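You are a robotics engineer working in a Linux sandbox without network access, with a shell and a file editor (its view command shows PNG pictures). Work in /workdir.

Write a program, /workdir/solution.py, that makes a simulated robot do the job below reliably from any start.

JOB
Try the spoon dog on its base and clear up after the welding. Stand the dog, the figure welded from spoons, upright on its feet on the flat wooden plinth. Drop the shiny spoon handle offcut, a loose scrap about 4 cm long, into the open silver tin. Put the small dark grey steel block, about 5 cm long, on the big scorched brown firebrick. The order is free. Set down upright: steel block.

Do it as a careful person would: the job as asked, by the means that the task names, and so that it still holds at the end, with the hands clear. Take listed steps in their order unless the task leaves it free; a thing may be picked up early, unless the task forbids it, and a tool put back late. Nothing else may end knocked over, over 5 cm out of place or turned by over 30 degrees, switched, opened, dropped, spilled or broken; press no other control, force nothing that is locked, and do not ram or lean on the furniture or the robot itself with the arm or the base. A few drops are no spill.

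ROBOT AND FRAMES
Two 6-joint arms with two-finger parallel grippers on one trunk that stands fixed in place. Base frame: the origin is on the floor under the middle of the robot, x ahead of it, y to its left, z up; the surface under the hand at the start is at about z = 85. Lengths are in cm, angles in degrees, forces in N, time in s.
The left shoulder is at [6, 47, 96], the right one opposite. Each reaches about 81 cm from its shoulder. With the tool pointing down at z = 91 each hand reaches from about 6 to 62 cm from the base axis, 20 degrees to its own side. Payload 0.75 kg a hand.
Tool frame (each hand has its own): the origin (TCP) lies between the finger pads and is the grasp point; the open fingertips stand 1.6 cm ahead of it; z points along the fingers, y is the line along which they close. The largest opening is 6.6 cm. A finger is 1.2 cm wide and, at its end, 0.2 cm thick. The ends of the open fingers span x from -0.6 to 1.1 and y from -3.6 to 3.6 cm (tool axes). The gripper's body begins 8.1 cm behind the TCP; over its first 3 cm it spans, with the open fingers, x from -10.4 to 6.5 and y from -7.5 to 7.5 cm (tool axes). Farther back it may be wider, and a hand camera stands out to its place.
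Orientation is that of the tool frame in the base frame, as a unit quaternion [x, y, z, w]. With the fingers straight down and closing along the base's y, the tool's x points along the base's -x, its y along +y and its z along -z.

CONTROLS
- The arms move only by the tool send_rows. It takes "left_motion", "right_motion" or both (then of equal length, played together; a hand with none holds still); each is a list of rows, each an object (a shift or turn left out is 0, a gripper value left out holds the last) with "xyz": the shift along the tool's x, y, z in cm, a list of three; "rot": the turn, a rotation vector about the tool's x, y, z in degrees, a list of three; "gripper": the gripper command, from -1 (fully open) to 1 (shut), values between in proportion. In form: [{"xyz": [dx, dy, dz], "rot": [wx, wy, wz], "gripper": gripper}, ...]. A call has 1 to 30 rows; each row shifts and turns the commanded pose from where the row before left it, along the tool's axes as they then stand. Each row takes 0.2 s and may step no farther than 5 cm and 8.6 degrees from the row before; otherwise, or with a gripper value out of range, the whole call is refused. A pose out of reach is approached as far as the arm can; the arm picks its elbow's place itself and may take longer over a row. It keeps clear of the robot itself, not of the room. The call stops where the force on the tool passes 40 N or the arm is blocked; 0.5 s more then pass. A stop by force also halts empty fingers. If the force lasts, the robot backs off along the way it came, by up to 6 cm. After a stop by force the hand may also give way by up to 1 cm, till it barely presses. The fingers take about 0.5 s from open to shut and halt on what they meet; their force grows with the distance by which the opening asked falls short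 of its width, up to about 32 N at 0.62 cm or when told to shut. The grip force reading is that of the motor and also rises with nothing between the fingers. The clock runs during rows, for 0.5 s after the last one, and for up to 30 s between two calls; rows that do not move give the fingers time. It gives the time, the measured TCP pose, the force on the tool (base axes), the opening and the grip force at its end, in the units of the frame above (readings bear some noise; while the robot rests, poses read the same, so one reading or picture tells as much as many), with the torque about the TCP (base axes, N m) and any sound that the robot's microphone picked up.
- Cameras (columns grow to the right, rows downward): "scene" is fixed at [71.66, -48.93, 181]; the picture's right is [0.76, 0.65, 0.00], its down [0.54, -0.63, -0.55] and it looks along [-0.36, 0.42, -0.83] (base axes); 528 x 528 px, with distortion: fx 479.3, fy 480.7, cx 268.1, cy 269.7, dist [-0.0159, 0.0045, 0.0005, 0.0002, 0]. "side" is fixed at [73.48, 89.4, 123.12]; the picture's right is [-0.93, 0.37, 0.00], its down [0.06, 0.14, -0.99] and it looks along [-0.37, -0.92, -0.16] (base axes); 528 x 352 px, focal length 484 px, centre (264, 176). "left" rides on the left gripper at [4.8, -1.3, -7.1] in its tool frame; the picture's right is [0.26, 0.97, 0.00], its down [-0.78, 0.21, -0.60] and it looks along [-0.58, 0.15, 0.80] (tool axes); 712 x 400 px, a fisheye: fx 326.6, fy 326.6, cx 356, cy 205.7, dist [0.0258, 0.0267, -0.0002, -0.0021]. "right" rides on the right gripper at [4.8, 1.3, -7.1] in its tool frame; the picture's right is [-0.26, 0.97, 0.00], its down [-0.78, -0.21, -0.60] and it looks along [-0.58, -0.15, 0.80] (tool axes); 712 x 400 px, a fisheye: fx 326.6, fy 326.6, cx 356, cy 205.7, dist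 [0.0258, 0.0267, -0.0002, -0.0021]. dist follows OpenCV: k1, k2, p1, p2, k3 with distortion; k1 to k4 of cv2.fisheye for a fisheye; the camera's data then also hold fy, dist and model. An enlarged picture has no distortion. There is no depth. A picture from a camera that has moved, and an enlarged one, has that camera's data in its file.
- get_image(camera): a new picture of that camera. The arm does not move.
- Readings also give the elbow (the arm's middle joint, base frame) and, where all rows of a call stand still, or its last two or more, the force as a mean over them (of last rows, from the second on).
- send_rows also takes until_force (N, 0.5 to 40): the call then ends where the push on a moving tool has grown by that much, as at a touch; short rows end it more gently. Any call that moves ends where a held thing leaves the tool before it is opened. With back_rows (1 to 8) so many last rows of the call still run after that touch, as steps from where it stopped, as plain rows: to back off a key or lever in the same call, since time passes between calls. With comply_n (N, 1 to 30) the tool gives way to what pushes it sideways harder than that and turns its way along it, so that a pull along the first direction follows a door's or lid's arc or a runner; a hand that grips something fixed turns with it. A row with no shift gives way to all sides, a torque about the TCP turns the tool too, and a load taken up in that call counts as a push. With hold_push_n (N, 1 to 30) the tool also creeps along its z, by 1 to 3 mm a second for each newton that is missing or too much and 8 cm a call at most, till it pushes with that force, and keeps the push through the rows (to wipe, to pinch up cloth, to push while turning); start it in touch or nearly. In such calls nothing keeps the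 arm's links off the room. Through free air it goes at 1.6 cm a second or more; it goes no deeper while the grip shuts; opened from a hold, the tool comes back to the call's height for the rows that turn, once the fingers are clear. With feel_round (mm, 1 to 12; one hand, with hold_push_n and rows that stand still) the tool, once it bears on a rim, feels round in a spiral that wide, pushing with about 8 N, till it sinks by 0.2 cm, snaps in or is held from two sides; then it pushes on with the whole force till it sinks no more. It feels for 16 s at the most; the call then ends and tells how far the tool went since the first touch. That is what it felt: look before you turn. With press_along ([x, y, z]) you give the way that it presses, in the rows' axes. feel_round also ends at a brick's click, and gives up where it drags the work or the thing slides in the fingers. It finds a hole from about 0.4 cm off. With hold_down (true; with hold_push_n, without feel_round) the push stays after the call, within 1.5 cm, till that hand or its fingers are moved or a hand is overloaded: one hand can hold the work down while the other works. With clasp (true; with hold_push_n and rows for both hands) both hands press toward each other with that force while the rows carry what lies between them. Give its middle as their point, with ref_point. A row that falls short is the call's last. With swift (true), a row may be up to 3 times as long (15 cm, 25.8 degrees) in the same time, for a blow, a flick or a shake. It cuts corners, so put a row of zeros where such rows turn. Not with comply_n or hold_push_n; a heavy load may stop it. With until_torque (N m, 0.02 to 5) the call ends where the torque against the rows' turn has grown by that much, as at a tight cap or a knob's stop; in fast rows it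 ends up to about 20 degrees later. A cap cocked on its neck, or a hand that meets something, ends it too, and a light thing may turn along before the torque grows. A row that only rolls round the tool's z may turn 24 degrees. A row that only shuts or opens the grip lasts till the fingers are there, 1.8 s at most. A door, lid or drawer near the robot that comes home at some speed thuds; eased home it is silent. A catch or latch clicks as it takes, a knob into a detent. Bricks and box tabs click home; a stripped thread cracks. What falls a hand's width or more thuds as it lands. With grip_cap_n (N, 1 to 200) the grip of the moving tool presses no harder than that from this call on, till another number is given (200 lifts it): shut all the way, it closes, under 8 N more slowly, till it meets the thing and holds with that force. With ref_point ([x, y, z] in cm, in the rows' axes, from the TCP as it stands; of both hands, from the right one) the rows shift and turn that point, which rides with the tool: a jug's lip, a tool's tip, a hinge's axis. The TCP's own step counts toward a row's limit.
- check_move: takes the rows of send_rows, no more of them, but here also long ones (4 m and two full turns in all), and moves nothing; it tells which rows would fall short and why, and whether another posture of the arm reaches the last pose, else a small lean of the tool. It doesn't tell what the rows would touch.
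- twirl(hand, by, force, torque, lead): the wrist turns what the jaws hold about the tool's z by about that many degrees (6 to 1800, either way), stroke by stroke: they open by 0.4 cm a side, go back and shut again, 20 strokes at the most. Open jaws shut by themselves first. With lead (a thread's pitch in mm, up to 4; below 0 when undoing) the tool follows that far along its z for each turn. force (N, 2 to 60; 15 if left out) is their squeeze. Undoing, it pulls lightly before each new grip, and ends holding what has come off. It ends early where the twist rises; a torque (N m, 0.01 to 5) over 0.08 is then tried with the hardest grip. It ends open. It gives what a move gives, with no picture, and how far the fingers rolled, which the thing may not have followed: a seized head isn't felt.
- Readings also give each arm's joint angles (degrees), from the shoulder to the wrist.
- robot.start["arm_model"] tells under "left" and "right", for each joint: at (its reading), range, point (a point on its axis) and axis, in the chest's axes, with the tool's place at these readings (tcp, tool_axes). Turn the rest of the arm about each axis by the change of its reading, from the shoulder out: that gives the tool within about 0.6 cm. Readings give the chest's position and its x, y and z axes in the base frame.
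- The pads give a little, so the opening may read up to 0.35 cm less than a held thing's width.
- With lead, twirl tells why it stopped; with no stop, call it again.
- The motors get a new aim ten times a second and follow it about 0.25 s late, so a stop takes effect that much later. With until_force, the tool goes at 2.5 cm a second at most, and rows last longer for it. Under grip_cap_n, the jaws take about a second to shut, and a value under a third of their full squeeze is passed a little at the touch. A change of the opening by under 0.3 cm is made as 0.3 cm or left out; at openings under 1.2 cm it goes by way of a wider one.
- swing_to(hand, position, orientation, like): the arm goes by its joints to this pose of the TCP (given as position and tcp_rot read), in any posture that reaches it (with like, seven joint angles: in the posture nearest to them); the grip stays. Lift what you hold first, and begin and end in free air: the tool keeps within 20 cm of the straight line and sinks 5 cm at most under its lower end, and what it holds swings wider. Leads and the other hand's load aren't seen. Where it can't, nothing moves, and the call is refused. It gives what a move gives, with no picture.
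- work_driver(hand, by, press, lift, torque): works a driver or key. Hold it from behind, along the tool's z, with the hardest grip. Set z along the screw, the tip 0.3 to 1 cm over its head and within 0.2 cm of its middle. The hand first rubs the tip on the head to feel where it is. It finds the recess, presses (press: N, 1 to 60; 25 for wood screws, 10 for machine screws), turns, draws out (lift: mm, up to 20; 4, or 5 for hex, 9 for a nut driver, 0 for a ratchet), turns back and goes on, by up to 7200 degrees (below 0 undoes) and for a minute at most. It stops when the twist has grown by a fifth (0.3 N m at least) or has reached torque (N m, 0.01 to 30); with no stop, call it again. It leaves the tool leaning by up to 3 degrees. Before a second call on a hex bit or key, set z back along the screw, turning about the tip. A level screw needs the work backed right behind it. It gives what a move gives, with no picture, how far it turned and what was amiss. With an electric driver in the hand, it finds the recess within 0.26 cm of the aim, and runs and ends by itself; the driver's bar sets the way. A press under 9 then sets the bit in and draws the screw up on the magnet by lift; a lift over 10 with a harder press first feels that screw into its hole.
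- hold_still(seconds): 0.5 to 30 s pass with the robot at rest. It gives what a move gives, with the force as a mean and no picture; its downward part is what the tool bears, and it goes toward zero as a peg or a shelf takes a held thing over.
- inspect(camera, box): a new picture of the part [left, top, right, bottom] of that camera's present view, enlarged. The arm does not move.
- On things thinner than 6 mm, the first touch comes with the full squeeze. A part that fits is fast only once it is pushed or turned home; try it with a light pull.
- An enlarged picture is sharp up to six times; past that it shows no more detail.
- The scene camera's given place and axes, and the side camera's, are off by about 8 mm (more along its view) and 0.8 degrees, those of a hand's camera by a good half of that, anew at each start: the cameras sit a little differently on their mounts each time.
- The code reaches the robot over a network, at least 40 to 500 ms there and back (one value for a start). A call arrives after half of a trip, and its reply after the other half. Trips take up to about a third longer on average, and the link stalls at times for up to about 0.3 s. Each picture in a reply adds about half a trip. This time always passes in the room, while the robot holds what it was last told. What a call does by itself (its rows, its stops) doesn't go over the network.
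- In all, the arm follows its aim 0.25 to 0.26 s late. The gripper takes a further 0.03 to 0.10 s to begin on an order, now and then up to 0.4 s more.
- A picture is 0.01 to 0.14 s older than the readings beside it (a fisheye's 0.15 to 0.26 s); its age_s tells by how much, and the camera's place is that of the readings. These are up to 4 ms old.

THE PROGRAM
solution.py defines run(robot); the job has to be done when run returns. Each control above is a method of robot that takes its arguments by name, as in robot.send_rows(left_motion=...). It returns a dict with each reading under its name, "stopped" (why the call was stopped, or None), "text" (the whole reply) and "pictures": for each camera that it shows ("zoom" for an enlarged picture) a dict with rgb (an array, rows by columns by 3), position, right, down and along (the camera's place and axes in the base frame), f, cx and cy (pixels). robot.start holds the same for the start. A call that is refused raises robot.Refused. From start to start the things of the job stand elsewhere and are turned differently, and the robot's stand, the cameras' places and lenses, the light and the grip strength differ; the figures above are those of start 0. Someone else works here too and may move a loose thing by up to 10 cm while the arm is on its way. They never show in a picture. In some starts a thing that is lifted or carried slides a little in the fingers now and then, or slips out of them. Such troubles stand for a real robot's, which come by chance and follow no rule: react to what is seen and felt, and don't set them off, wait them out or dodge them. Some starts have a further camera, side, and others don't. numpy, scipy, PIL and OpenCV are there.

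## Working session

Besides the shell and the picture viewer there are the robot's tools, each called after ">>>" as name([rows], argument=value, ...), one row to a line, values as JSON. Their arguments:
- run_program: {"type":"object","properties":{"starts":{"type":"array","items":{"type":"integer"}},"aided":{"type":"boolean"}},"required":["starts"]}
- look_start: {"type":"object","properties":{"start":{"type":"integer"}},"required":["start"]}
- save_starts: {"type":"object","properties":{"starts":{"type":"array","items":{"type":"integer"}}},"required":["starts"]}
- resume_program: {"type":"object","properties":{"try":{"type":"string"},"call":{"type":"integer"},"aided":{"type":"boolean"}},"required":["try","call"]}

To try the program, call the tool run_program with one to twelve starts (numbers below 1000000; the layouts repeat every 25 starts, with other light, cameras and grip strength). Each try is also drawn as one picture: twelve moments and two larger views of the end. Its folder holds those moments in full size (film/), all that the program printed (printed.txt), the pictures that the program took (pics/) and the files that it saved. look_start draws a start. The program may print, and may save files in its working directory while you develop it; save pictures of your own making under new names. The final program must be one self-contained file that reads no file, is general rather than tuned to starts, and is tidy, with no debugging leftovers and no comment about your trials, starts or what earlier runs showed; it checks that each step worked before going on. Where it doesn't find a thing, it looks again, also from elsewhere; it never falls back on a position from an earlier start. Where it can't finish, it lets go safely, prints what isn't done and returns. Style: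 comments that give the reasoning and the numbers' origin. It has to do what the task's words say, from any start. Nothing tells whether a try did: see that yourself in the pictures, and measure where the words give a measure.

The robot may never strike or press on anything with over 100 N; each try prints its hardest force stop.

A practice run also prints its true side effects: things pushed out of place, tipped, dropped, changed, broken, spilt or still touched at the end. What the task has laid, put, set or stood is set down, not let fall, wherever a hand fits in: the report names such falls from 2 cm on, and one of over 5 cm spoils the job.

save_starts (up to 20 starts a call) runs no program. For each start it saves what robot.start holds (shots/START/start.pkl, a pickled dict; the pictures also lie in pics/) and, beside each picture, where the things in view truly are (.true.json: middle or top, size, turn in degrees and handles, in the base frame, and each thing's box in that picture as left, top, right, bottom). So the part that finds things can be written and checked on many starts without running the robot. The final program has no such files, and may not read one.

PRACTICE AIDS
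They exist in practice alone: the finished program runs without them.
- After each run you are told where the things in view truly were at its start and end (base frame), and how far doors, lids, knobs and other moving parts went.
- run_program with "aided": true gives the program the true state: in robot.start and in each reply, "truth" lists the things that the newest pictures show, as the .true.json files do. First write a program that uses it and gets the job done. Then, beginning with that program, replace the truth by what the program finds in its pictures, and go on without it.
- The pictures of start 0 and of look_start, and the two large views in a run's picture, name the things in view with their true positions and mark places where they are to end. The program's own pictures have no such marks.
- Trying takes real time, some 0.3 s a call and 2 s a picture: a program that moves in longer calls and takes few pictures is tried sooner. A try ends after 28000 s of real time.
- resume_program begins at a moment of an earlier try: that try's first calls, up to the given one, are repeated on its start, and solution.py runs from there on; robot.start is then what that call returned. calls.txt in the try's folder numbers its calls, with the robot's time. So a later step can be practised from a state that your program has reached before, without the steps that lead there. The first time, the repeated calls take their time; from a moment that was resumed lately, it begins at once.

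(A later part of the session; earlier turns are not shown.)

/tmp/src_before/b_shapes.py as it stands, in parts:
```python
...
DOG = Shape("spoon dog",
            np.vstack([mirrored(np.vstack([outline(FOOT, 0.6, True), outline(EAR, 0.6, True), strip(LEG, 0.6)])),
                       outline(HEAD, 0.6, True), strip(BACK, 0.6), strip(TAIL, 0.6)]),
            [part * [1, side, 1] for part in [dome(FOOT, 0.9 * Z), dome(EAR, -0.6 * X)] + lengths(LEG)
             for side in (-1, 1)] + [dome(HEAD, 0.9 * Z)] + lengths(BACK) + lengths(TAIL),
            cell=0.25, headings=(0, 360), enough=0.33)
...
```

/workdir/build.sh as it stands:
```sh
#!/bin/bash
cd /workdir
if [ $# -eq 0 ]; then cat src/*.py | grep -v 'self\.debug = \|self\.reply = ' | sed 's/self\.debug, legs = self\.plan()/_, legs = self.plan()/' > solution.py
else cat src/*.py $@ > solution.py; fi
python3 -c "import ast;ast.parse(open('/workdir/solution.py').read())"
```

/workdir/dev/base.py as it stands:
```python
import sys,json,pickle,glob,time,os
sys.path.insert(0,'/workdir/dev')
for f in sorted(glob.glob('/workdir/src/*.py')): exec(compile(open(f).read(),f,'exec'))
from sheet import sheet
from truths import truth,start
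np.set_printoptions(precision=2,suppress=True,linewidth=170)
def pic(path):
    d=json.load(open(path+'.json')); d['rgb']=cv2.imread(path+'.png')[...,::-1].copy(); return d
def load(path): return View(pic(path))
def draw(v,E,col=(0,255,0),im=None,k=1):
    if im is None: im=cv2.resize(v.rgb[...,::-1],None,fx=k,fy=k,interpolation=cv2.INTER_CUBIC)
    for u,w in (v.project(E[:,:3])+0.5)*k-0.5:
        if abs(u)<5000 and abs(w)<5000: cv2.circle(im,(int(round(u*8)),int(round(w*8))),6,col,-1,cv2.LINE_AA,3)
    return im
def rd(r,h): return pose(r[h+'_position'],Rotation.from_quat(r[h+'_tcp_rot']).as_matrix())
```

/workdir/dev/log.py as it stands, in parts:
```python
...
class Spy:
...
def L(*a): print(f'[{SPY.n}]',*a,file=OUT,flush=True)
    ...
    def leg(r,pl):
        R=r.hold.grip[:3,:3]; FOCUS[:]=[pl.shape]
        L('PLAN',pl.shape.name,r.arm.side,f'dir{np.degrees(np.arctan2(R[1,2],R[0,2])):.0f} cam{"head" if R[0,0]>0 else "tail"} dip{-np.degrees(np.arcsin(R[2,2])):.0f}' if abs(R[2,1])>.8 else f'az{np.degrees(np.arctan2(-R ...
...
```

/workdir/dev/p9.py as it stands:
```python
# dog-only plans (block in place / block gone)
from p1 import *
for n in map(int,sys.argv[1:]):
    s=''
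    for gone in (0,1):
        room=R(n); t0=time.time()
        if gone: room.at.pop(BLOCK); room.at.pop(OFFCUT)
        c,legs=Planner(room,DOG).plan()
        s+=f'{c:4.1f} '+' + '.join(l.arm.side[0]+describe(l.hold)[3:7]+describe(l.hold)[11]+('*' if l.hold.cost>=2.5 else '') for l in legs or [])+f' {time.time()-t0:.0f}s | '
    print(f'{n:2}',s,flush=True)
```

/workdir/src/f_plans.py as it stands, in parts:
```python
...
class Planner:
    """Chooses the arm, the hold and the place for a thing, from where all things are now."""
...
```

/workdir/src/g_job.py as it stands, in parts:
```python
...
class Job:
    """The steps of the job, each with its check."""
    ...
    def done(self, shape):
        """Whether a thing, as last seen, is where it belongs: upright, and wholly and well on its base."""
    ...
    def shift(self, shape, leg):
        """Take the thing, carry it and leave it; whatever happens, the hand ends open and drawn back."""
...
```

```bash
cd /workdir && cat > dev/exp14.py <<'E'


# ---- release statistics: lift and set down the dog three more times before the final check
_check=Job.check
def _more(job):
    if not getattr(job,'more',False):
        job.more=True
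        for _ in range(3):
            if not job.done(DOG): break
            try:
                L('EXTRA'); job.shift(DOG,Planner(job.room,DOG).leg())
            except Trouble as t:
                print('extra:',t); break
    _check(job)
Job.check=_more
E
./build.sh dev/log.py dev/exp14.py
```

```text
(no output)
```

>>> run_program(starts=[230,226,244,239,236,231], aided=true)

```text
start 230: the program ran to its end; ended at 416 s after 193 calls; force stops 0; side effects: none; picture: runs/043_start230/film.png
truly, at the start (base frame, cm): spoon dog middle [43.6, 2.8, 96.2], turned -152.0 degrees; wooden plinth middle [39.5, -17.6, 88.2], turned 0.0 degrees; spoon handle offcut middle [30.4, 24.5, 87.5], turned -112.0 degrees; quench tin middle [69.3, 9.8, 90.7], turned -21.0 degrees; steel block middle [26.7, 6.3, 88.2], turned -174.0 degrees; scorched firebrick middle [41.9, 21.8, 88.5], turned -90.0 degrees; lamp arm middle [51.0, -65.4, 120.1], turned to 0.0 degrees (shut 0.0, open 35.0); earth clamp lever middle [26.3, 35.0, 89.8], turned to -1.0 degrees (shut 0.0, open 22.0); earth clamp middle [26.3, 34.6, 86.2], turned -90.0 degrees; lamp head middle [23.8, -51.7, 149.3], turned to 0.0 degrees (shut 0.0, open 60.0); bent spoon leg middle [37.6, 44.5, 91.1], turned -110.0 degrees; welding plate middle [38.8, -0.3, 86.0], turned -90.0 degrees; bent spoon leg middle [32.9, 51.7, 91.1], turned -80.0 degrees; lamp button middle [48.6, -66.2, 86.6], slid to -0.0 (shut 0.0, open 0.4); pliers middle [49.8, 41.1, 85.8], turned 90.0 degrees
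truly, at the end (base frame, cm): spoon dog middle [40.2, -17.6, 98.7], turned -180.0 degrees; wooden plinth middle [39.5, -17.6, 88.2], turned 0.0 degrees; spoon handle offcut middle [68.6, 12.0, 85.9], turned -17.0 degrees; quench tin middle [69.3, 9.8, 90.7], turned -21.0 degrees; steel block middle [44.1, 21.9, 91.1], turned 179.0 degrees; scorched firebrick middle [41.9, 21.8, 88.5], turned -90.0 degrees; earth clamp lever middle [26.3, 35.0, 89.8], turned to -1.0 degrees (shut 0.0, open 22.0); bent spoon leg middle [32.9, 51.7, 91.1], turned -80.0 degrees; bent spoon leg middle [37.6, 44.5, 91.1], turned -110.0 degrees; earth clamp middle [26.3, 34.5, 86.2], turned -90.0 degrees; lamp arm middle [51.0, -65.4, 120.1], turned to 0.0 degrees (shut 0.0, open 35.0); lamp head middle [23.8, -51.7, 149.3], turned to 0.0 degrees (shut 0.0, open 60.0); pliers middle [49.8, 41.1, 85.8], turned 90.0 degrees; lamp button middle [48.6, -66.2, 86.6], slid to -0.0 (shut 0.0, open 0.4)
truly, parts that move: lamp arm turns from 0 (shut) to 35 (open) degrees: 0 at the start, 0 to 0 on the way, 0 at the end; earth clamp lever turns from 0 (shut) to 22 (open) degrees: -1 at the start, -1 to -1 on the way, -1 at the end; lamp head turns from 0 (shut) to 60 (open) degrees: 0 at the start, 0 to 0 on the way, 0 at the end; lamp button slides from 0 (shut) to 4 (open) mm: -0 at the start, -0 to -0 on the way, -0 at the end; spoon handle turns from 0 (shut) to 90 (open) degrees: 0 at the start, 0 to 0 on the way, 0 at the end; top bench drawer slides from 0 (shut) to 380 (open) mm: 0 at the start, 0 to 0 on the way, 0 at the end; tape hook slides from 0 (shut) to 70 (open) mm: -0 at the start, -0 to -0 on the way, -0 at the end
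the steel block is not where it was
spoon dog to the plinth: done
steel block to the firebrick: done
offcut to the tin: done

start 226: the program ran to its end; ended at 493 s after 220 calls; force stops 0; side effects: none; picture: runs/043_start226/film.png
truly, at the start (base frame, cm): spoon dog middle [48.6, 12.8, 96.2], turned -152.0 degrees; wooden plinth middle [43.1, -11.9, 88.2], turned 17.0 degrees; spoon handle offcut middle [35.4, 34.5, 87.5], turned -112.0 degrees; quench tin middle [72.6, 13.8, 90.7], turned -92.0 degrees; steel block middle [31.3, 9.8, 88.2], turned 129.0 degrees; scorched firebrick middle [46.9, 31.8, 88.5], turned -90.0 degrees; lamp arm middle [56.0, -55.4, 120.1], turned to 0.0 degrees (shut 0.0, open 35.0); lamp head middle [28.8, -41.7, 149.3], turned to 0.0 degrees (shut 0.0, open 60.0); welding plate middle [43.8, 9.7, 86.0], turned -90.0 degrees; earth clamp lever middle [31.3, 45.0, 89.8], turned to -1.0 degrees (shut 0.0, open 22.0); lamp button middle [53.6, -56.2, 86.6], slid to -0.0 (shut 0.0, open 0.4); earth clamp middle [31.3, 44.6, 86.2], turned -90.0 degrees; bent spoon leg middle [42.6, 54.5, 91.1], turned -110.0 degrees
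truly, at the end (base frame, cm): spoon dog middle [44.1, -11.6, 98.7], turned -162.0 degrees; wooden plinth middle [43.1, -11.9, 88.2], turned 17.0 degrees; spoon handle offcut middle [73.7, 12.0, 85.9], turned 120.0 degrees; quench tin middle [72.6, 13.8, 90.7], turned -92.0 degrees; steel block middle [48.8, 32.6, 91.1], turned 164.0 degrees; scorched firebrick middle [46.9, 31.8, 88.5], turned -90.0 degrees; earth clamp lever middle [31.3, 45.0, 89.8], turned to -1.0 degrees (shut 0.0, open 22.0); earth clamp middle [31.3, 44.5, 86.2], turned -90.0 degrees; bent spoon leg middle [42.6, 54.5, 91.1], turned -110.0 degrees; bent spoon leg middle [37.9, 61.7, 91.1], turned -80.0 degrees; lamp arm middle [56.0, -55.4, 120.1], turned to 0.0 degrees (shut 0.0, open 35.0); lamp head middle [28.8, -41.7, 149.3], turned to 0.0 degrees (shut 0.0, open 60.0); lamp button middle [53.6, -56.2, 86.6], slid to -0.0 (shut 0.0, open 0.4); pliers middle [54.8, 51.1, 85.8], turned 90.0 degrees
truly, parts that move: lamp arm turns from 0 (shut) to 35 (open) degrees: 0 at the start, 0 to 0 on the way, 0 at the end; lamp head turns from 0 (shut) to 60 (open) degrees: 0 at the start, 0 to 0 on the way, 0 at the end; earth clamp lever turns from 0 (shut) to 22 (open) degrees: -1 at the start, -1 to -1 on the way, -1 at the end; lamp button slides from 0 (shut) to 4 (open) mm: -0 at the start, -0 to -0 on the way, -0 at the end; top bench drawer slides from 0 (shut) to 380 (open) mm: 0 at the start, 0 to 0 on the way, 0 at the end; tape hook slides from 0 (shut) to 70 (open) mm: -0 at the start, -0 to -0 on the way, -0 at the end
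the steel block is not where it should be
spoon dog to the plinth: done
steel block to the firebrick: done
offcut to the tin: done

start 244: the program ran to its end; ended at 571 s after 255 calls; force stops 0; side effects: none; picture: runs/043_start244/film.png
truly, at the start (base frame, cm): spoon dog middle [43.6, -12.2, 96.2], turned -152.0 degrees; wooden plinth middle [34.4, -31.5, 88.2], turned -175.0 degrees; spoon handle offcut middle [30.4, 9.5, 87.5], turned -112.0 degrees; quench tin middle [72.9, -20.3, 90.7], turned -173.0 degrees; steel block middle [26.8, -11.7, 88.2], turned 175.0 degrees; scorched firebrick middle [41.9, 6.8, 88.5], turned -90.0 degrees; bent spoon leg middle [32.9, 36.7, 91.1], turned -80.0 degrees; teaspoon middle [31.5, 51.0, 85.4], turned -90.0 degrees; welding plate middle [38.8, -15.3, 86.0], turned -90.0 degrees; teaspoon middle [39.9, 48.5, 85.4], turned -93.0 degrees; bent spoon leg middle [37.6, 29.5, 91.1], turned -110.0 degrees; teaspoon middle [44.6, 48.0, 85.4], turned -86.0 degrees; spoon handle middle [34.1, 62.5, 85.4], turned to 0.0 degrees (shut 0.0, open 90.0); spoon handle middle [39.2, 61.5, 85.4], turned to 0.0 degrees (shut 0.0, open 90.0); spoon handle middle [44.8, 61.5, 85.4], turned to 0.0 degrees (shut 0.0, open 90.0); earth clamp lever middle [26.3, 20.0, 89.8], turned to -1.0 degrees (shut 0.0, open 22.0)
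truly, at the end (base frame, cm): spoon dog middle [35.4, -31.3, 98.7], turned -175.0 degrees; wooden plinth middle [34.4, -31.5, 88.2], turned -175.0 degrees; spoon handle offcut middle [72.8, -21.2, 85.9], turned 121.0 degrees; quench tin middle [72.8, -20.2, 90.7], turned -173.0 degrees; steel block middle [43.8, 7.4, 91.1], turned -164.0 degrees; scorched firebrick middle [41.9, 6.8, 88.5], turned -90.0 degrees; bent spoon leg middle [32.9, 36.7, 91.1], turned -80.0 degrees; teaspoon middle [31.5, 51.0, 85.4], turned -90.0 degrees; teaspoon middle [39.9, 48.5, 85.4], turned -93.0 degrees; bent spoon leg middle [37.6, 29.5, 91.1], turned -110.0 degrees; spoon handle middle [34.1, 62.5, 85.4], turned to 0.0 degrees (shut 0.0, open 90.0); teaspoon middle [44.6, 48.0, 85.4], turned -86.0 degrees; spoon handle middle [39.2, 61.5, 85.4], turned to 0.0 degrees (shut 0.0, open 90.0); earth clamp lever middle [26.3, 20.0, 89.8], turned to -1.0 degrees (shut 0.0, open 22.0); spoon handle middle [44.8, 61.5, 85.4], turned to 0.0 degrees (shut 0.0, open 90.0); earth clamp middle [26.3, 19.5, 86.2], turned -90.0 degrees
truly, parts that move: spoon handle turns from 0 (shut) to 90 (open) degrees: 0 at the start, 0 to 0 on the way, 0 at the end; spoon handle turns from 0 (shut) to 90 (open) degrees: 0 at the start, 0 to 0 on the way, 0 at the end; spoon handle turns from 0 (shut) to 90 (open) degrees: 0 at the start, 0 to 0 on the way, 0 at the end; earth clamp lever turns from 0 (shut) to 22 (open) degrees: -1 at the start, -1.1 to -1 on the way, -1 at the end; lamp head turns from 0 (shut) to 60 (open) degrees: 0 at the start, 0 to 0 on the way, 0 at the end; lamp arm turns from 0 (shut) to 35 (open) degrees: 0 at the start, 0 to 0 on the way, 0 at the end; spoon handle turns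 from 0 (shut) to 90 (open) degrees: 0 at the start, 0 to 0 on the way, 0 at the end; top bench drawer slides from 0 (shut) to 380 (open) mm: 0 at the start, 0 to 0 on the way, 0 at the end
the fingers closed past the offcut
the offcut is not where it should be
the steel block is not where it should be
spoon dog to the plinth: done
steel block to the firebrick: done
offcut to the tin: done

start 239: the program ran to its end; ended at 477 s after 243 calls; force stops 0; side effects: none; picture: runs/043_start239/film.png
truly, at the start (base frame, cm): spoon dog middle [48.6, 12.8, 96.2], turned -152.0 degrees; wooden plinth middle [38.6, -12.2, 88.2], turned 166.0 degrees; spoon handle offcut middle [35.4, 34.5, 87.5], turned -112.0 degrees; quench tin middle [73.8, 18.2, 90.7], turned -126.0 degrees; steel block middle [31.3, 10.5, 88.2], turned -131.0 degrees; scorched firebrick middle [46.9, 31.8, 88.5], turned -90.0 degrees; lamp arm middle [56.0, -55.4, 120.1], turned to 0.0 degrees (shut 0.0, open 35.0); earth clamp lever middle [31.3, 45.0, 89.8], turned to -1.0 degrees (shut 0.0, open 22.0); earth clamp middle [31.3, 44.6, 86.2], turned -90.0 degrees; bent spoon leg middle [42.6, 54.5, 91.1], turned -110.0 degrees; lamp button middle [53.6, -56.2, 86.6], slid to -0.0 (shut 0.0, open 0.4); welding plate middle [43.8, 9.7, 86.0], turned -90.0 degrees; bent spoon leg middle [37.9, 61.7, 91.1], turned -80.0 degrees; pliers middle [54.8, 51.1, 85.8], turned 90.0 degrees
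truly, at the end (base frame, cm): spoon dog middle [39.4, -12.3, 98.7], turned 165.0 degrees; wooden plinth middle [38.6, -12.2, 88.2], turned 166.0 degrees; spoon handle offcut middle [35.4, 34.5, 87.5], turned -112.0 degrees; quench tin middle [73.8, 18.2, 90.7], turned -126.0 degrees; steel block middle [49.6, 32.2, 91.1], turned -86.0 degrees; scorched firebrick middle [46.9, 31.8, 88.5], turned -90.0 degrees; earth clamp lever middle [31.3, 45.0, 89.8], turned to -1.0 degrees (shut 0.0, open 22.0); earth clamp middle [31.3, 44.5, 86.2], turned -90.0 degrees; bent spoon leg middle [42.6, 54.5, 91.1], turned -110.0 degrees; bent spoon leg middle [37.9, 61.7, 91.1], turned -80.0 degrees; lamp arm middle [56.0, -55.4, 120.1], turned to 0.0 degrees (shut 0.0, open 35.0); lamp button middle [53.6, -56.2, 86.6], slid to -0.0 (shut 0.0, open 0.4); pliers middle [54.8, 51.1, 85.8], turned 90.0 degrees
truly, parts that move: lamp arm turns from 0 (shut) to 35 (open) degrees: 0 at the start, 0 to 0 on the way, 0 at the end; earth clamp lever turns from 0 (shut) to 22 (open) degrees: -1 at the start, -1 to -1 on the way, -1 at the end; lamp button slides from 0 (shut) to 4 (open) mm: -0 at the start, -0 to -0 on the way, -0 at the end; lamp head turns from 0 (shut) to 60 (open) degrees: 0 at the start, 0 to 0 on the way, 0 at the end; top bench drawer slides from 0 (shut) to 380 (open) mm: 0 at the start, 0 to 0 on the way, 0 at the end
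no hand can take the offcut to the tin
no hand can take the offcut to the tin
spoon dog to the plinth: done
steel block to the firebrick: done
offcut to the tin: NOT done

start 236: the program ran to its end; ended at 355 s after 186 calls; force stops 0; side effects: none; picture: runs/043_start236/film.png
truly, at the start (base frame, cm): spoon dog middle [43.6, 17.8, 96.2], turned -152.0 degrees; wooden plinth middle [37.9, -2.4, 88.2], turned 3.0 degrees; spoon handle offcut middle [30.4, 39.5, 87.5], turned -112.0 degrees; quench tin middle [75.3, 24.2, 90.7], turned 86.0 degrees; steel block middle [27.4, 18.6, 88.2], turned 9.0 degrees; scorched firebrick middle [41.9, 36.8, 88.5], turned -90.0 degrees; lamp arm middle [51.0, -50.4, 120.1], turned to 0.0 degrees (shut 0.0, open 35.0); earth clamp lever middle [26.3, 50.0, 89.8], turned to -1.0 degrees (shut 0.0, open 22.0); lamp button middle [48.6, -51.2, 86.6], slid to -0.0 (shut 0.0, open 0.4); welding plate middle [38.8, 14.7, 86.0], turned -90.0 degrees; earth clamp middle [26.3, 49.6, 86.2], turned -90.0 degrees; bent spoon leg middle [37.6, 59.5, 91.1], turned -110.0 degrees; bent spoon leg middle [32.9, 66.7, 91.1], turned -80.0 degrees
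truly, at the end (base frame, cm): spoon dog middle [38.8, -2.2, 98.7], turned -175.0 degrees; wooden plinth middle [37.9, -2.4, 88.2], turned 3.0 degrees; spoon handle offcut middle [78.6, 25.1, 85.9], turned 101.0 degrees; quench tin middle [75.3, 24.2, 90.7], turned 86.0 degrees; steel block middle [44.0, 37.5, 91.1], turned 45.0 degrees; scorched firebrick middle [41.9, 36.8, 88.5], turned -90.0 degrees; earth clamp lever middle [26.3, 50.0, 89.8], turned to -1.0 degrees (shut 0.0, open 22.0); lamp arm middle [51.0, -50.4, 120.1], turned to 0.0 degrees (shut 0.0, open 35.0); earth clamp middle [26.3, 49.5, 86.2], turned -90.0 degrees; bent spoon leg middle [37.6, 59.5, 91.1], turned -110.0 degrees; bent spoon leg middle [32.9, 66.7, 91.1], turned -80.0 degrees; lamp head middle [23.8, -36.7, 149.3], turned to 0.0 degrees (shut 0.0, open 60.0); lamp button middle [48.6, -51.2, 86.6], slid to -0.0 (shut 0.0, open 0.4); pliers middle [49.8, 56.1, 85.8], turned 90.0 degrees; welding plate middle [38.8, 14.7, 86.0], turned -90.0 degrees
truly, parts that move: lamp arm turns from 0 (shut) to 35 (open) degrees: 0 at the start, 0 to 0 on the way, 0 at the end; earth clamp lever turns from 0 (shut) to 22 (open) degrees: -1 at the start, -1 to -1 on the way, -1 at the end; lamp button slides from 0 (shut) to 4 (open) mm: -0 at the start, -0 to -0 on the way, -0 at the end; lamp head turns from 0 (shut) to 60 (open) degrees: 0 at the start, 0 to 0 on the way, 0 at the end; top bench drawer slides from 0 (shut) to 380 (open) mm: 0 at the start, 0 to 0 on the way, 0 at the end
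spoon dog to the plinth: done
steel block to the firebrick: done
offcut to the tin: done

start 231: the program ran to its end; ended at 373 s after 197 calls; force stops 0; side effects: none; picture: runs/043_start231/film.png
truly, at the start (base frame, cm): spoon dog middle [43.6, 7.8, 96.2], turned -152.0 degrees; wooden plinth middle [35.9, -16.3, 88.2], turned -11.0 degrees; spoon handle offcut middle [30.4, 29.5, 87.5], turned -112.0 degrees; quench tin middle [67.8, 14.3, 90.7], turned -61.0 degrees; steel block middle [25.9, 6.5, 88.2], turned -135.0 degrees; scorched firebrick middle [41.9, 26.8, 88.5], turned -90.0 degrees; lamp arm middle [51.0, -60.4, 120.1], turned to 0.0 degrees (shut 0.0, open 35.0); earth clamp lever middle [26.3, 40.0, 89.8], turned to -1.0 degrees (shut 0.0, open 22.0); earth clamp middle [26.3, 39.6, 86.2], turned -90.0 degrees; welding plate middle [38.8, 4.7, 86.0], turned -90.0 degrees; lamp button middle [48.6, -61.2, 86.6], slid to -0.0 (shut 0.0, open 0.4); bent spoon leg middle [37.6, 49.5, 91.1], turned -110.0 degrees; bent spoon leg middle [32.9, 56.7, 91.1], turned -80.0 degrees; pliers middle [49.8, 46.1, 85.8], turned 90.0 degrees
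truly, at the end (base frame, cm): spoon dog middle [36.9, -16.5, 98.7], turned 170.0 degrees; wooden plinth middle [35.9, -16.3, 88.2], turned -11.0 degrees; spoon handle offcut middle [68.1, 11.5, 85.9], turned 141.0 degrees; quench tin middle [67.8, 14.3, 90.7], turned -61.0 degrees; steel block middle [43.9, 27.5, 91.1], turned -105.0 degrees; scorched firebrick middle [41.9, 26.8, 88.5], turned -90.0 degrees; earth clamp lever middle [26.3, 40.0, 89.8], turned to -1.0 degrees (shut 0.0, open 22.0); bent spoon leg middle [37.6, 49.5, 91.1], turned -110.0 degrees; bent spoon leg middle [32.9, 56.7, 91.1], turned -80.0 degrees; earth clamp middle [26.3, 39.5, 86.2], turned -90.0 degrees; lamp arm middle [51.0, -60.4, 120.1], turned to 0.0 degrees (shut 0.0, open 35.0); lamp head middle [23.8, -46.7, 149.3], turned to 0.0 degrees (shut 0.0, open 60.0); pliers middle [49.8, 46.1, 85.8], turned 90.0 degrees; lamp button middle [48.6, -61.2, 86.6], slid to -0.0 (shut 0.0, open 0.4); broken firebrick middle [59.9, 41.0, 86.5], turned -90.0 degrees
truly, parts that move: lamp arm turns from 0 (shut) to 35 (open) degrees: 0 at the start, 0 to 0 on the way, 0 at the end; earth clamp lever turns from 0 (shut) to 22 (open) degrees: -1 at the start, -1 to -1 on the way, -1 at the end; lamp button slides from 0 (shut) to 4 (open) mm: -0 at the start, -0 to -0 on the way, -0 at the end; lamp head turns from 0 (shut) to 60 (open) degrees: 0 at the start, 0 to 0 on the way, 0 at the end; top bench drawer slides from 0 (shut) to 380 (open) mm: 0 at the start, 0 to 0 on the way, 0 at the end
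spoon dog to the plinth: done
steel block to the firebrick: done
offcut to the tin: done
```

```bash
cd /workdir && (cd dev; python3 q47.py 043 043); grep -E "seek offcut|PLAN|TROUBLE|ORDER|seek firebrick" runs/043_start239/out.txt | cut -c1-180 | grep -v "PLAN spoon" | head -20; echo; grep -v "travel\|spoon dog" runs/043_start244/out.txt | cut -c1-180 | sed -n 7,62p
```

```text
24 u0 depth0 u1 depth1 pitch tilt dyaw
[[-0.71  0.65 -7.32 -0.13 -9.69  1.   -1.  ]
 [-0.32  0.72 -1.03  0.27 -9.3   5.    0.  ]
 [ 0.15  0.93 -0.2   0.96 -7.    7.    0.  ]
 [ 0.34  1.3   0.02  1.35 -0.15  9.    8.8 ]
 [ 0.92  1.38  0.22  1.54 39.12 41.   11.  ]]
walk [-7.35 -1.08 -0.38  0.01  0.27] lateral sd 0.23 yaw sd 2.9
[8]   seek firebrick True 0.7 2nd 0.43 [49.83 33.93 87.  ] 0  | true [49.46 34.83 88.5 ] yaw -2 tilt 0
[13]   seek offcut False 0.42 2nd 0.4 [38.13 36.59 87.  ] -116  | true [38.05 37.89 87.5 ] yaw 66 tilt 6
[13] ORDER ['spoon dog', 'steel block', 'offcut']
[43] PLAN steel block left az180 roll0 tilt-0 cost 1.9 last [52.22 34.58 92.19]
[58]   seek firebrick True 0.52 2nd 0.43 [49.49 34.99 87.01] -3  | true [49.46 34.83 88.5 ] yaw -2 tilt 0
[74]   seek offcut True 0.74 2nd 0.48 [38.12 36.45 87.  ] 67  | true [38.05 37.89 87.5 ] yaw 66 tilt 6
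[76]   seek offcut True 0.62 2nd 0.57 [54.81 46.99 85.  ] 87  | true [38.05 37.89 87.5 ] yaw 66 tilt 6
[76] TROUBLE no hand can take the offcut to the tin
[83]   seek offcut False 0.22 2nd 0.22 [45.37 18.   87.39] -85 lean 78 | true [38.05 37.89 87.5 ] yaw 66 tilt 6
[85]   seek offcut False 0.29 2nd 0.22 [49.43 34.45 90.23] 116 lean 79 | true [38.05 37.89 87.5 ] yaw 66 tilt 6
[85]   seek offcut True 0.53 2nd 0.44 [57.16 52.82 85.  ] 116  | true [38.05 37.89 87.5 ] yaw 66 tilt 6
[85] TROUBLE no hand can take the offcut to the tin
[192] ORDER ['spoon dog', 'offcut']
[226] TROUBLE no hand can take the offcut to the tin
[234]   seek offcut False 0.19 2nd 0.13 [48.68 33.69 90.26] 68 lean 78 | true [38.05 37.89 87.5 ] yaw 66 tilt 6
[236] TROUBLE no hand can take the offcut to the tin

[13]   seek steel block True 0.57 2nd 0.21 [ 26.44 -10.79  87.  ] 86  | true [ 26.22 -10.79  88.2 ] yaw -95 tilt 0
[13]   seek offcut True 0.55 2nd 0.38 [30.13 10.24 87.01] -110  | true [29.96 10.39 87.5 ] yaw 68 tilt 6
[13] PLAN offcut right az180 roll-30 tilt30 cost 18.8 last [ 71.38 -20.49 100.56]
[14]  open [ 23.95 -46.63 114.05]
[18]  look right (61, 78) [ 0.57 -0.13  0.21] [-0.1  0.6 -0.6]
[19]   seek offcut True 0.55 2nd 0.41 [30.11 10.29 87.01] -111  | true [29.96 10.39 87.5 ] yaw 68 tilt 6
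[20]  move True left [ 0.1  -0.07 -0.08] 0.4
[22]   seek offcut True 0.59 2nd 0.42 [30.11 10.35 87.  ] -111  | true [29.96 10.39 87.5 ] yaw 68 tilt 6
[23]  move True left [ 0.06 -0.04 -0.06] 0.3
[24]  look right (23, 35) NO FIX
[26]  shut gap 0.08 32.4
[26] TROUBLE the fingers closed past the offcut
[27]  open [29.95 10.81 89.47]
[28] PLAN offcut right az-155 roll-15 tilt15 cost 16.9 last [ 71.38 -20.49 100.56]
[29]  open [25.78  8.22 95.31]
[32]   seek offcut True 0.44 2nd 0.41 [30.23 10.32 87.  ] -118  | true [30.36 10.28 87.5 ] yaw 57 tilt 78
[33]  move True left [0.09 0.09 0.04] 0.5
[35]   seek offcut False 0.37 2nd 0.34 [25.03  6.93 87.  ] -124  | true [25.65  8.62 87.5 ] yaw 60 tilt 77
[35] TROUBLE the offcut is not where it should be
[36]  open [29.39 10.06 92.15]
[44]   seek offcut True 0.52 2nd 0.33 [26.02  8.66 87.9 ] -123 lean 167 | true [25.65  8.62 87.5 ] yaw 60 tilt 77
[46]   seek offcut False 0.43 2nd 0.35 [25.52  8.73 87.37] -114 lean 78 | true [25.65  8.62 87.5 ] yaw 60 tilt 77
[46]   seek offcut False 0.43 2nd 0.36 [25.52  8.74 87.37] -114 lean 78 | true [25.65  8.62 87.5 ] yaw 60 tilt 77
[48]  look left (593, 732) [ 0.29 -0.18  0.06] [-0.2 -0.6 -0.2]
[48]   seek offcut False 0.41 2nd 0.31 [25.37  8.81 87.23] -113 lean 79 | true [25.65  8.62 87.5 ] yaw 60 tilt 77
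[48]   seek offcut False 0.43 2nd 0.39 [23.94  7.47 87.37] 106 lean 77 | true [25.65  8.62 87.5 ] yaw 60 tilt 77
[51]   seek offcut True 0.51 2nd 0.34 [25.4   8.6  87.35] -121 lean 79 | true [25.65  8.62 87.5 ] yaw 60 tilt 77
[51] PLAN offcut right dir105 camhead dip11 cost 11.6 last [ 71.39 -20.48 100.55]
[52]  open [ 26.23 -10.74 112.99]
[55]   seek offcut True 0.5 2nd 0.42 [25.32  8.87 87.32] -124 lean 80 | true [25.65  8.62 87.5 ] yaw 60 tilt 77
[58]  move True left [0.06 0.06 0.07] 0.3
[60]   seek offcut True 0.52 2nd 0.48 [25.26  8.74 87.28] -127 lean 81 | true [25.65  8.62 87.5 ] yaw 60 tilt 77
[64]  move True left [ 0.18 -0.02  0.15] 0.5
[67]  shut gap 0.2 32.6
[71]  look right (406, 420) [-0.68 -0.58 -0.86] [-0.8  0.8 -0.4]
[72]   in fingers 0.15 NONE | true [ 71.46 -19.99  98.7 ] yaw -101 tilt 100
[75]   in fingers 0.16 NONE | true [ 72.46 -19.69 100.5 ] yaw -96 tilt 101
[76]    SOUND ['heard: thud'] []
[76]  open [ 71.49 -20.45 100.58]
[78]   in fingers 0.22 NONE | true [ 72.16 -20.59  85.9 ] yaw -59 tilt 78
[79]  open [ 71.52 -20.49 100.52]
[81]  open [ 66.62 -24.11 104.94]
[85]  look right (145, 155) [-0.27  0.02  0.14] [-0.  -0.6 -1.8]
[87]  move True left [ 0.06 -0.08  0.09] 0.4
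[90]  move True left [ 0.06 -0.03 -0.13] 0.4
[93]  shut gap 0.2 33.1
[96]   in fingers 0.61 [ 35.34 -30.29  92.22] pitch -9.4 roll 1.3 chg [0.2  0.11 0.08] [ 1.2 -0.8 -0.6] | true [ 33.79 -30.54 101.3 ] yaw 4 tilt 9
[97]  move True left [-0.01 -0.07 -0.02] 0.4
[98]  open [ 33.21 -30.31 100.83]
[100]   in fingers 0.64 [ 35.4  -30.45  90.6 ] pitch -8.1 roll -0.3 chg [ 0.01  0.06 -0.03] [-0.5 -0.8  0.3] | true [ 34.09 -30.44  99.7 ] yaw 5 tilt 7
[104]   in fingers 0.61 [ 34.59 -30.43  89.33] pitch -0.5 roll 0.1 chg [0.57 0.09 0.04] [ 0.4 -0.5  1.3] | true [ 34.59 -30.34  98.7 ] yaw 6 tilt 0
[105]  open [ 33.25 -30.33  99.03]
[106]  open [ 33.26 -30.33  99.02]
[109] PLAN steel block left az180 roll0 tilt30 cost 2.7 last [43.36  8.3  92.28]
[110]  open [ 23.8   47.27 113.94]
[115]   seek steel block True 0.65 2nd 0.33 [ 26.4  -10.8   86.99] 85  | true [ 26.22 -10.79  88.2 ] yaw -95 tilt 0
```

```bash
cd /workdir && grep -h -B9 -A4 "TROUBLE the steel" runs/043_start244/out.txt runs/043_start226/out.txt | cut -c1-190
```

```text
[112] travel right True [ 24. -47. 114.] [None, None, None, 76] left 0.2 gap 3.59
[113] travel left True [27. -7. 96.] [64, 65, 68, 67] left 0.7 gap 4.99
[115]   seek steel block True 0.65 2nd 0.33 [ 26.4  -10.8   86.99] 85  | true [ 26.22 -10.79  88.2 ] yaw -95 tilt 0
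[116]  move True left [0.09 0.15 0.14] 0.7
[118]   seek steel block True 0.6 2nd 0.34 [ 26.41 -10.8   86.98] 85  | true [ 26.22 -10.79  88.2 ] yaw -95 tilt 0
[122]  move True left [-0.25  0.22 -0.09] 0.7
[125]  shut gap 1.95 32.9
[126]    STOP [] stopped in row 8 (left hand): the held thing left the tool; the commanded pose is now the measured one
[126] travel left False [43.  8. 94.] [78] left 18.9 gap 0.0
[126] TROUBLE the steel block is not where it should be
[127]  open [30.69 -5.66 92.24]
[129] travel left True [ 24.  47. 114.] [57, 62, 59, 60] left 0.5 gap 4.99
[135]   seek steel block True 0.65 2nd 0.35 [28.11 -8.47 87.  ] 82  | true [27.94 -8.5  88.2 ] yaw -98 tilt 0
[136] travel right True [ 26. -10. 113.] [41, 42] left 0.5 gap 3.59
--
[60]  open [ 71.11  14.07 100.7 ]
[62]   in fingers 0.03 NONE | true [73.14 11.13 85.9 ] yaw -60 tilt 167
[63]  open [ 71.17  13.98 100.59]
[64] PLAN steel block left az-0 roll0 tilt-0 cost 1.9 last [48.52 32.07 92.19]
[65]  open [ 65.5   16.57 105.31]
[67] travel left True [31.  9. 96.] [41, 48, 62, 41] left 0.4 gap 4.98
[69]   seek steel block True 0.53 2nd 0.27 [30.89  9.01 87.  ] 40  | true [30.74  9.05 88.2 ] yaw -141 tilt 0
[70]  move True left [-0.09 -0.01  0.09] 0.5
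[72]   seek steel block False 0.2 2nd 0.14 [31.27  2.85 87.  ] 31  | true [32.21  1.05 88.2 ] yaw -144 tilt 0
[72] TROUBLE the steel block is not where it should be
[73]  open [31.07  9.22 92.36]
[75] travel left True [ 24.  47. 114.] [47, 47, 49, 50] left 0.3 gap 4.98
[81]   seek steel block True 0.62 2nd 0.32 [32.32  1.08 87.  ] 36  | true [32.21  1.05 88.2 ] yaw -144 tilt 0
[82] travel right True [ 25.  -6. 113.] [46, 48] left 0.3 gap 6.6
```

```bash
cd /workdir && (cd dev; python3 q47.py 043 043 v | head -24); head -14 runs/043_start239/out.txt | cut -c1-170; grep -E "EXTRA|PLAN spoon|in fingers|TROUBLE the spoon|shut|seek spoon dog.*lean" runs/043_start239/out.txt | cut -c1-200 | tail -32
```

```text
043_start226 28 [ 0.04  0.91 -0.62  0.88 -6.03  6.    1.  ]
043_start226 129 [ 0.34  0.92 -0.12  1.06 -6.95  7.    2.  ]
043_start226 164 [ 0.3   0.84 -0.11  0.96 -7.49  7.   -1.  ]
043_start226 198 [ 0.21  0.9  -0.1   0.92 -7.94  8.    1.  ]
043_start230 56 [ 0.24  0.91 -0.28  1.1  -6.75  7.    0.  ]
043_start230 106 [ 0.12  0.81 -0.1   0.76 -8.29  8.    0.  ]
043_start230 137 [ 0.09  1.06 -0.28  1.04 -6.28  6.    0.  ]
043_start230 169 [ 0.21  0.93 -0.13  0.9  -7.06  7.    1.  ]
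043_start231 27 [ 0.33  0.76 -0.42  0.84 -5.4   5.    0.  ]
043_start231 105 [ 0.17  1.02 -0.01  0.92 -7.47  7.    0.  ]
043_start231 135 [ 0.23  1.08 -0.03  1.04 -6.15  6.    0.  ]
043_start231 172 [ 0.2   1.38  0.22  1.36 -8.94  9.    0.  ]
043_start236 53 [ 0.15  1.   -0.83  1.35 -5.95  5.    0.  ]
043_start236 102 [ 0.08  0.83 -0.05  0.9  -8.86  8.    0.  ]
043_start236 132 [ 0.04  0.97  0.02  0.97 -9.36  9.    0.  ]
043_start236 163 [ 0.1   0.88 -0.3   0.91 -6.56  6.    0.  ]
043_start239 28 [-0.71  0.99 -0.44  0.78 -2.85  7.   11.  ]
043_start239 104 [ 0.92  0.72 -0.18  0.18  0.33  1.    0.  ]
043_start239 175 [ 0.04  0.65 -7.32 -0.13 39.12 41.   10.  ]
043_start239 213 [-0.38  1.34 -1.06  1.54 -4.04  8.    0.  ]
043_start244 96 [ 0.08  0.99 -0.22  1.15 -8.11  7.    1.  ]
043_start244 179 [ 0.11  0.96 -0.    1.07 -9.69  9.    0.  ]
043_start244 207 [ 0.16  0.91 -0.28  1.08 -8.18  7.    0.  ]
043_start244 234 [ 0.25  0.99 -0.27  1.19 -7.34  7.    0.  ]
[8] plate [np.float64(0.5), np.float64(0.49)]
[8]   seek tin True 0.62 2nd 0.48 [76.09 21.36 85.  ] 1  | true [75.92 20.41 90.7 ] yaw -128 tilt 0
[8]   seek spoon dog True 0.5 2nd 0.23 [51.22 15.77 87.  ] 29  | true [50.57 15.79 96.2 ] yaw 26 tilt 0
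[8]   seek plinth True 0.93 2nd 0.61 [39.93 -9.92 87.  ] 167  | true [39.8  -8.89 88.2 ] yaw 164 tilt 0
[8]   seek firebrick True 0.7 2nd 0.43 [49.83 33.93 87.  ] 0  | true [49.46 34.83 88.5 ] yaw -2 tilt 0
[9] travel right True [ 26.  -5. 113.] [48, 50] left 0.4 gap 6.6
[10]  look right (141, 284) [ 0.77  2.43 -1.23] [ 1.9 -0.7 -2.4]
[11] travel right True [ 24. -47. 114.] [50, 52] left 0.5 gap 6.6
[12] travel left True [ 29.  29. 113.] [21] left 0.3 gap 6.6
[13]  look left (121, 210) [2.66 0.45 0.79] [3.3 0.3 0.4]
[13]   seek steel block True 0.47 2nd 0.22 [33.35 12.75 87.  ] 139  | true [33.21 14.03 88.2 ] yaw -43 tilt 0
[13]   seek offcut False 0.42 2nd 0.4 [38.13 36.59 87.  ] -116  | true [38.05 37.89 87.5 ] yaw 66 tilt 6
[13] ORDER ['spoon dog', 'steel block', 'offcut']
[13] PLAN spoon dog left dir-50 camhead dip4 cost 7.4 last [38.96 -8.06 99.39]
[85] PLAN spoon dog left dir-90 camtail dip0 cost 0.3 last [40.69 -9.3  99.16]
[97]  shut gap 0.26 32.6
[100]   in fingers 0.4 [ 41.07 -10.93  91.63] pitch -9.7 roll -2.0 chg [-0.29 -0.78 -0.19] [-2.2 -0.8  0.8] | true [ 39.21  -8.77 101.7 ] yaw -16 tilt 8
[104]   in fingers 0.47 [ 42.23 -10.93  91.18] pitch -14.2 roll -3.8 chg [ 0.67 -0.44  0.6 ] [-4.  -7.3 -1.9] | true [ 40.02  -8.5  100.7 ] yaw -17 tilt 15
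[108]   in fingers 0.52 [ 40.95 -10.83  88.81] pitch 0.3 roll -2.4 chg [ 1.13 -0.22  0.05] [1.4 0.3 0.8] | true [41.11 -8.83 98.8 ] yaw -17 tilt 1
[112]   in fingers 0.53 [ 40.99 -10.14  89.33] pitch 2.1 roll -2.1 chg [-0.19  0.66  0.5 ] [ 0.3  2.1 -0. ] | true [41.2  -8.93 98.7 ] yaw -17 tilt 0
[117] EXTRA
[117] PLAN spoon dog left dir-90 camtail dip0 cost 0.0 last [40.75 -9.04 99.16]
[132]  shut gap 0.22 32.9
[135]   in fingers 0.53 [ 41.42 -10.32  90.91] pitch -8.1 roll -2.1 chg [ 0.12 -0.3   0.12] [-3.4  0.4 -1.7] | true [ 39.91  -8.79 100.1 ] yaw -20 tilt 10
[138]   in fingers 0.49 [ 41.6  -10.01  92.37] pitch -8.7 roll -0.7 chg [ 0.1  -0.05 -0.08] [-0.5  0.1 -0.1] | true [ 39.81  -8.69 101.6 ] yaw -18 tilt 11
[143]   in fingers 0.51 [ 41.49 -10.54  91.31] pitch -9.5 roll -3.7 chg [ 0.08 -0.38  0.33] [-4.1 -1.8 -2.4] | true [ 39.71  -8.79 100.3 ] yaw -20 tilt 12
[147]   in fingers 0.53 [ 40.08 -10.24  89.49] pitch 2.2 roll -1.3 chg [ 0.17 -0.12 -0.25] [ 2.4  2.2 -0.1] | true [40.29 -9.2  98.7 ] yaw -20 tilt 0
[152] EXTRA
[152] PLAN spoon dog left dir-80 camhead dip1 cost 0.1 last [39.84 -8.89 99.27]
[164]  shut gap 0.22 32.8
[167]   in fingers 0.4 [ 41.58 -10.25  91.29] pitch -9.1 roll -0.3 chg [ 0.18 -0.36 -0.15] [-1.3 -0.7 -0.8] | true [ 39.71  -8.79 100.8 ] yaw -19 tilt 10
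[170]   in fingers 0.39 [ 41.48 -10.22  92.28] pitch -8.9 roll -0.6 chg [-0.01 -0.08 -0.06] [-0.4  0.1 -0.2] | true [ 39.71  -8.69 101.9 ] yaw -18 tilt 10
[175]   in fingers 0.34 [ 43.1  -10.7   91.74] pitch -19.4 roll -1.8 chg [ 1.74 -0.21  0.46] [ -1.6 -11.9   0.4] | true [ 39.51  -8.68 100.9 ] yaw -19 tilt 18
[179]   in fingers 0.33 [39.23 -9.52 87.74] pitch 39.1 roll 2.4 chg [-0.8   0.19 -0.57] [ 4.3 39.1  0.6] | true [ 43.86 -10.32  95.3 ] yaw -9 tilt 41
[184]   seek spoon dog True 0.44 2nd 0.11 [38.69 -9.72 88.24] -10 lean 40 | true [ 43.67 -10.21  95.3 ] yaw -9 tilt 41
[192]   seek spoon dog True 0.61 2nd 0.12 [ 37.97 -10.11  88.33] -8 lean 42 | true [ 43.67 -10.21  95.3 ] yaw -9 tilt 41
[192] PLAN spoon dog left dir-65 camtail dip3 cost 2.0 last [40.43 -8.86 99.2 ]
[196]   seek spoon dog True 0.5 2nd 0.11 [37.86 -9.66 89.02] -8 lean 43 | true [ 43.67 -10.21  95.3 ] yaw -9 tilt 41
[199]   seek spoon dog True 0.5 2nd 0 [37.38 -9.75 89.14] -11 lean 46 | true [ 43.67 -10.21  95.3 ] yaw -9 tilt 41
[203]   seek spoon dog True 0.46 2nd 0.14 [37.05 -9.96 89.15] -9 lean 47 | true [ 43.67 -10.21  95.3 ] yaw -9 tilt 41
[206]   seek spoon dog True 0.47 2nd 0.09 [37.04 -9.96 89.11] -8 lean 47 | true [ 43.67 -10.21  95.3 ] yaw -9 tilt 41
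[207]  shut gap 0.24 32.5
[210]   in fingers 0.38 [41.36 -9.98 91.32] pitch -7.4 roll -4.4 chg [ 0.13 -0.1   0.31] [-4.8  0.1  1.2] | true [ 39.92  -8.29 100.3 ] yaw -16 tilt 10
[213]   in fingers 0.35 [41.55 -9.86 92.33] pitch -8.7 roll -0.2 chg [0.01 0.11 0.04] [-0.1  0.2 -0.3] | true [ 39.71  -8.79 101.4 ] yaw -17 tilt 12
[218]   in fingers 0.39 [ 41.15 -10.08  90.85] pitch -4.0 roll -2.3 chg [-0.24 -0.02  0.23] [-2.1  3.  -0. ] | true [40.3 -8.9 99.8] yaw -17 tilt 8
[221]   in fingers 0.37 [40.1  -9.24 90.43] pitch 4.5 roll -0.6 chg [-0.55  0.53  0.23] [1.7 4.5 1.3] | true [40.6  -9.01 98.7 ] yaw -17 tilt 0
```

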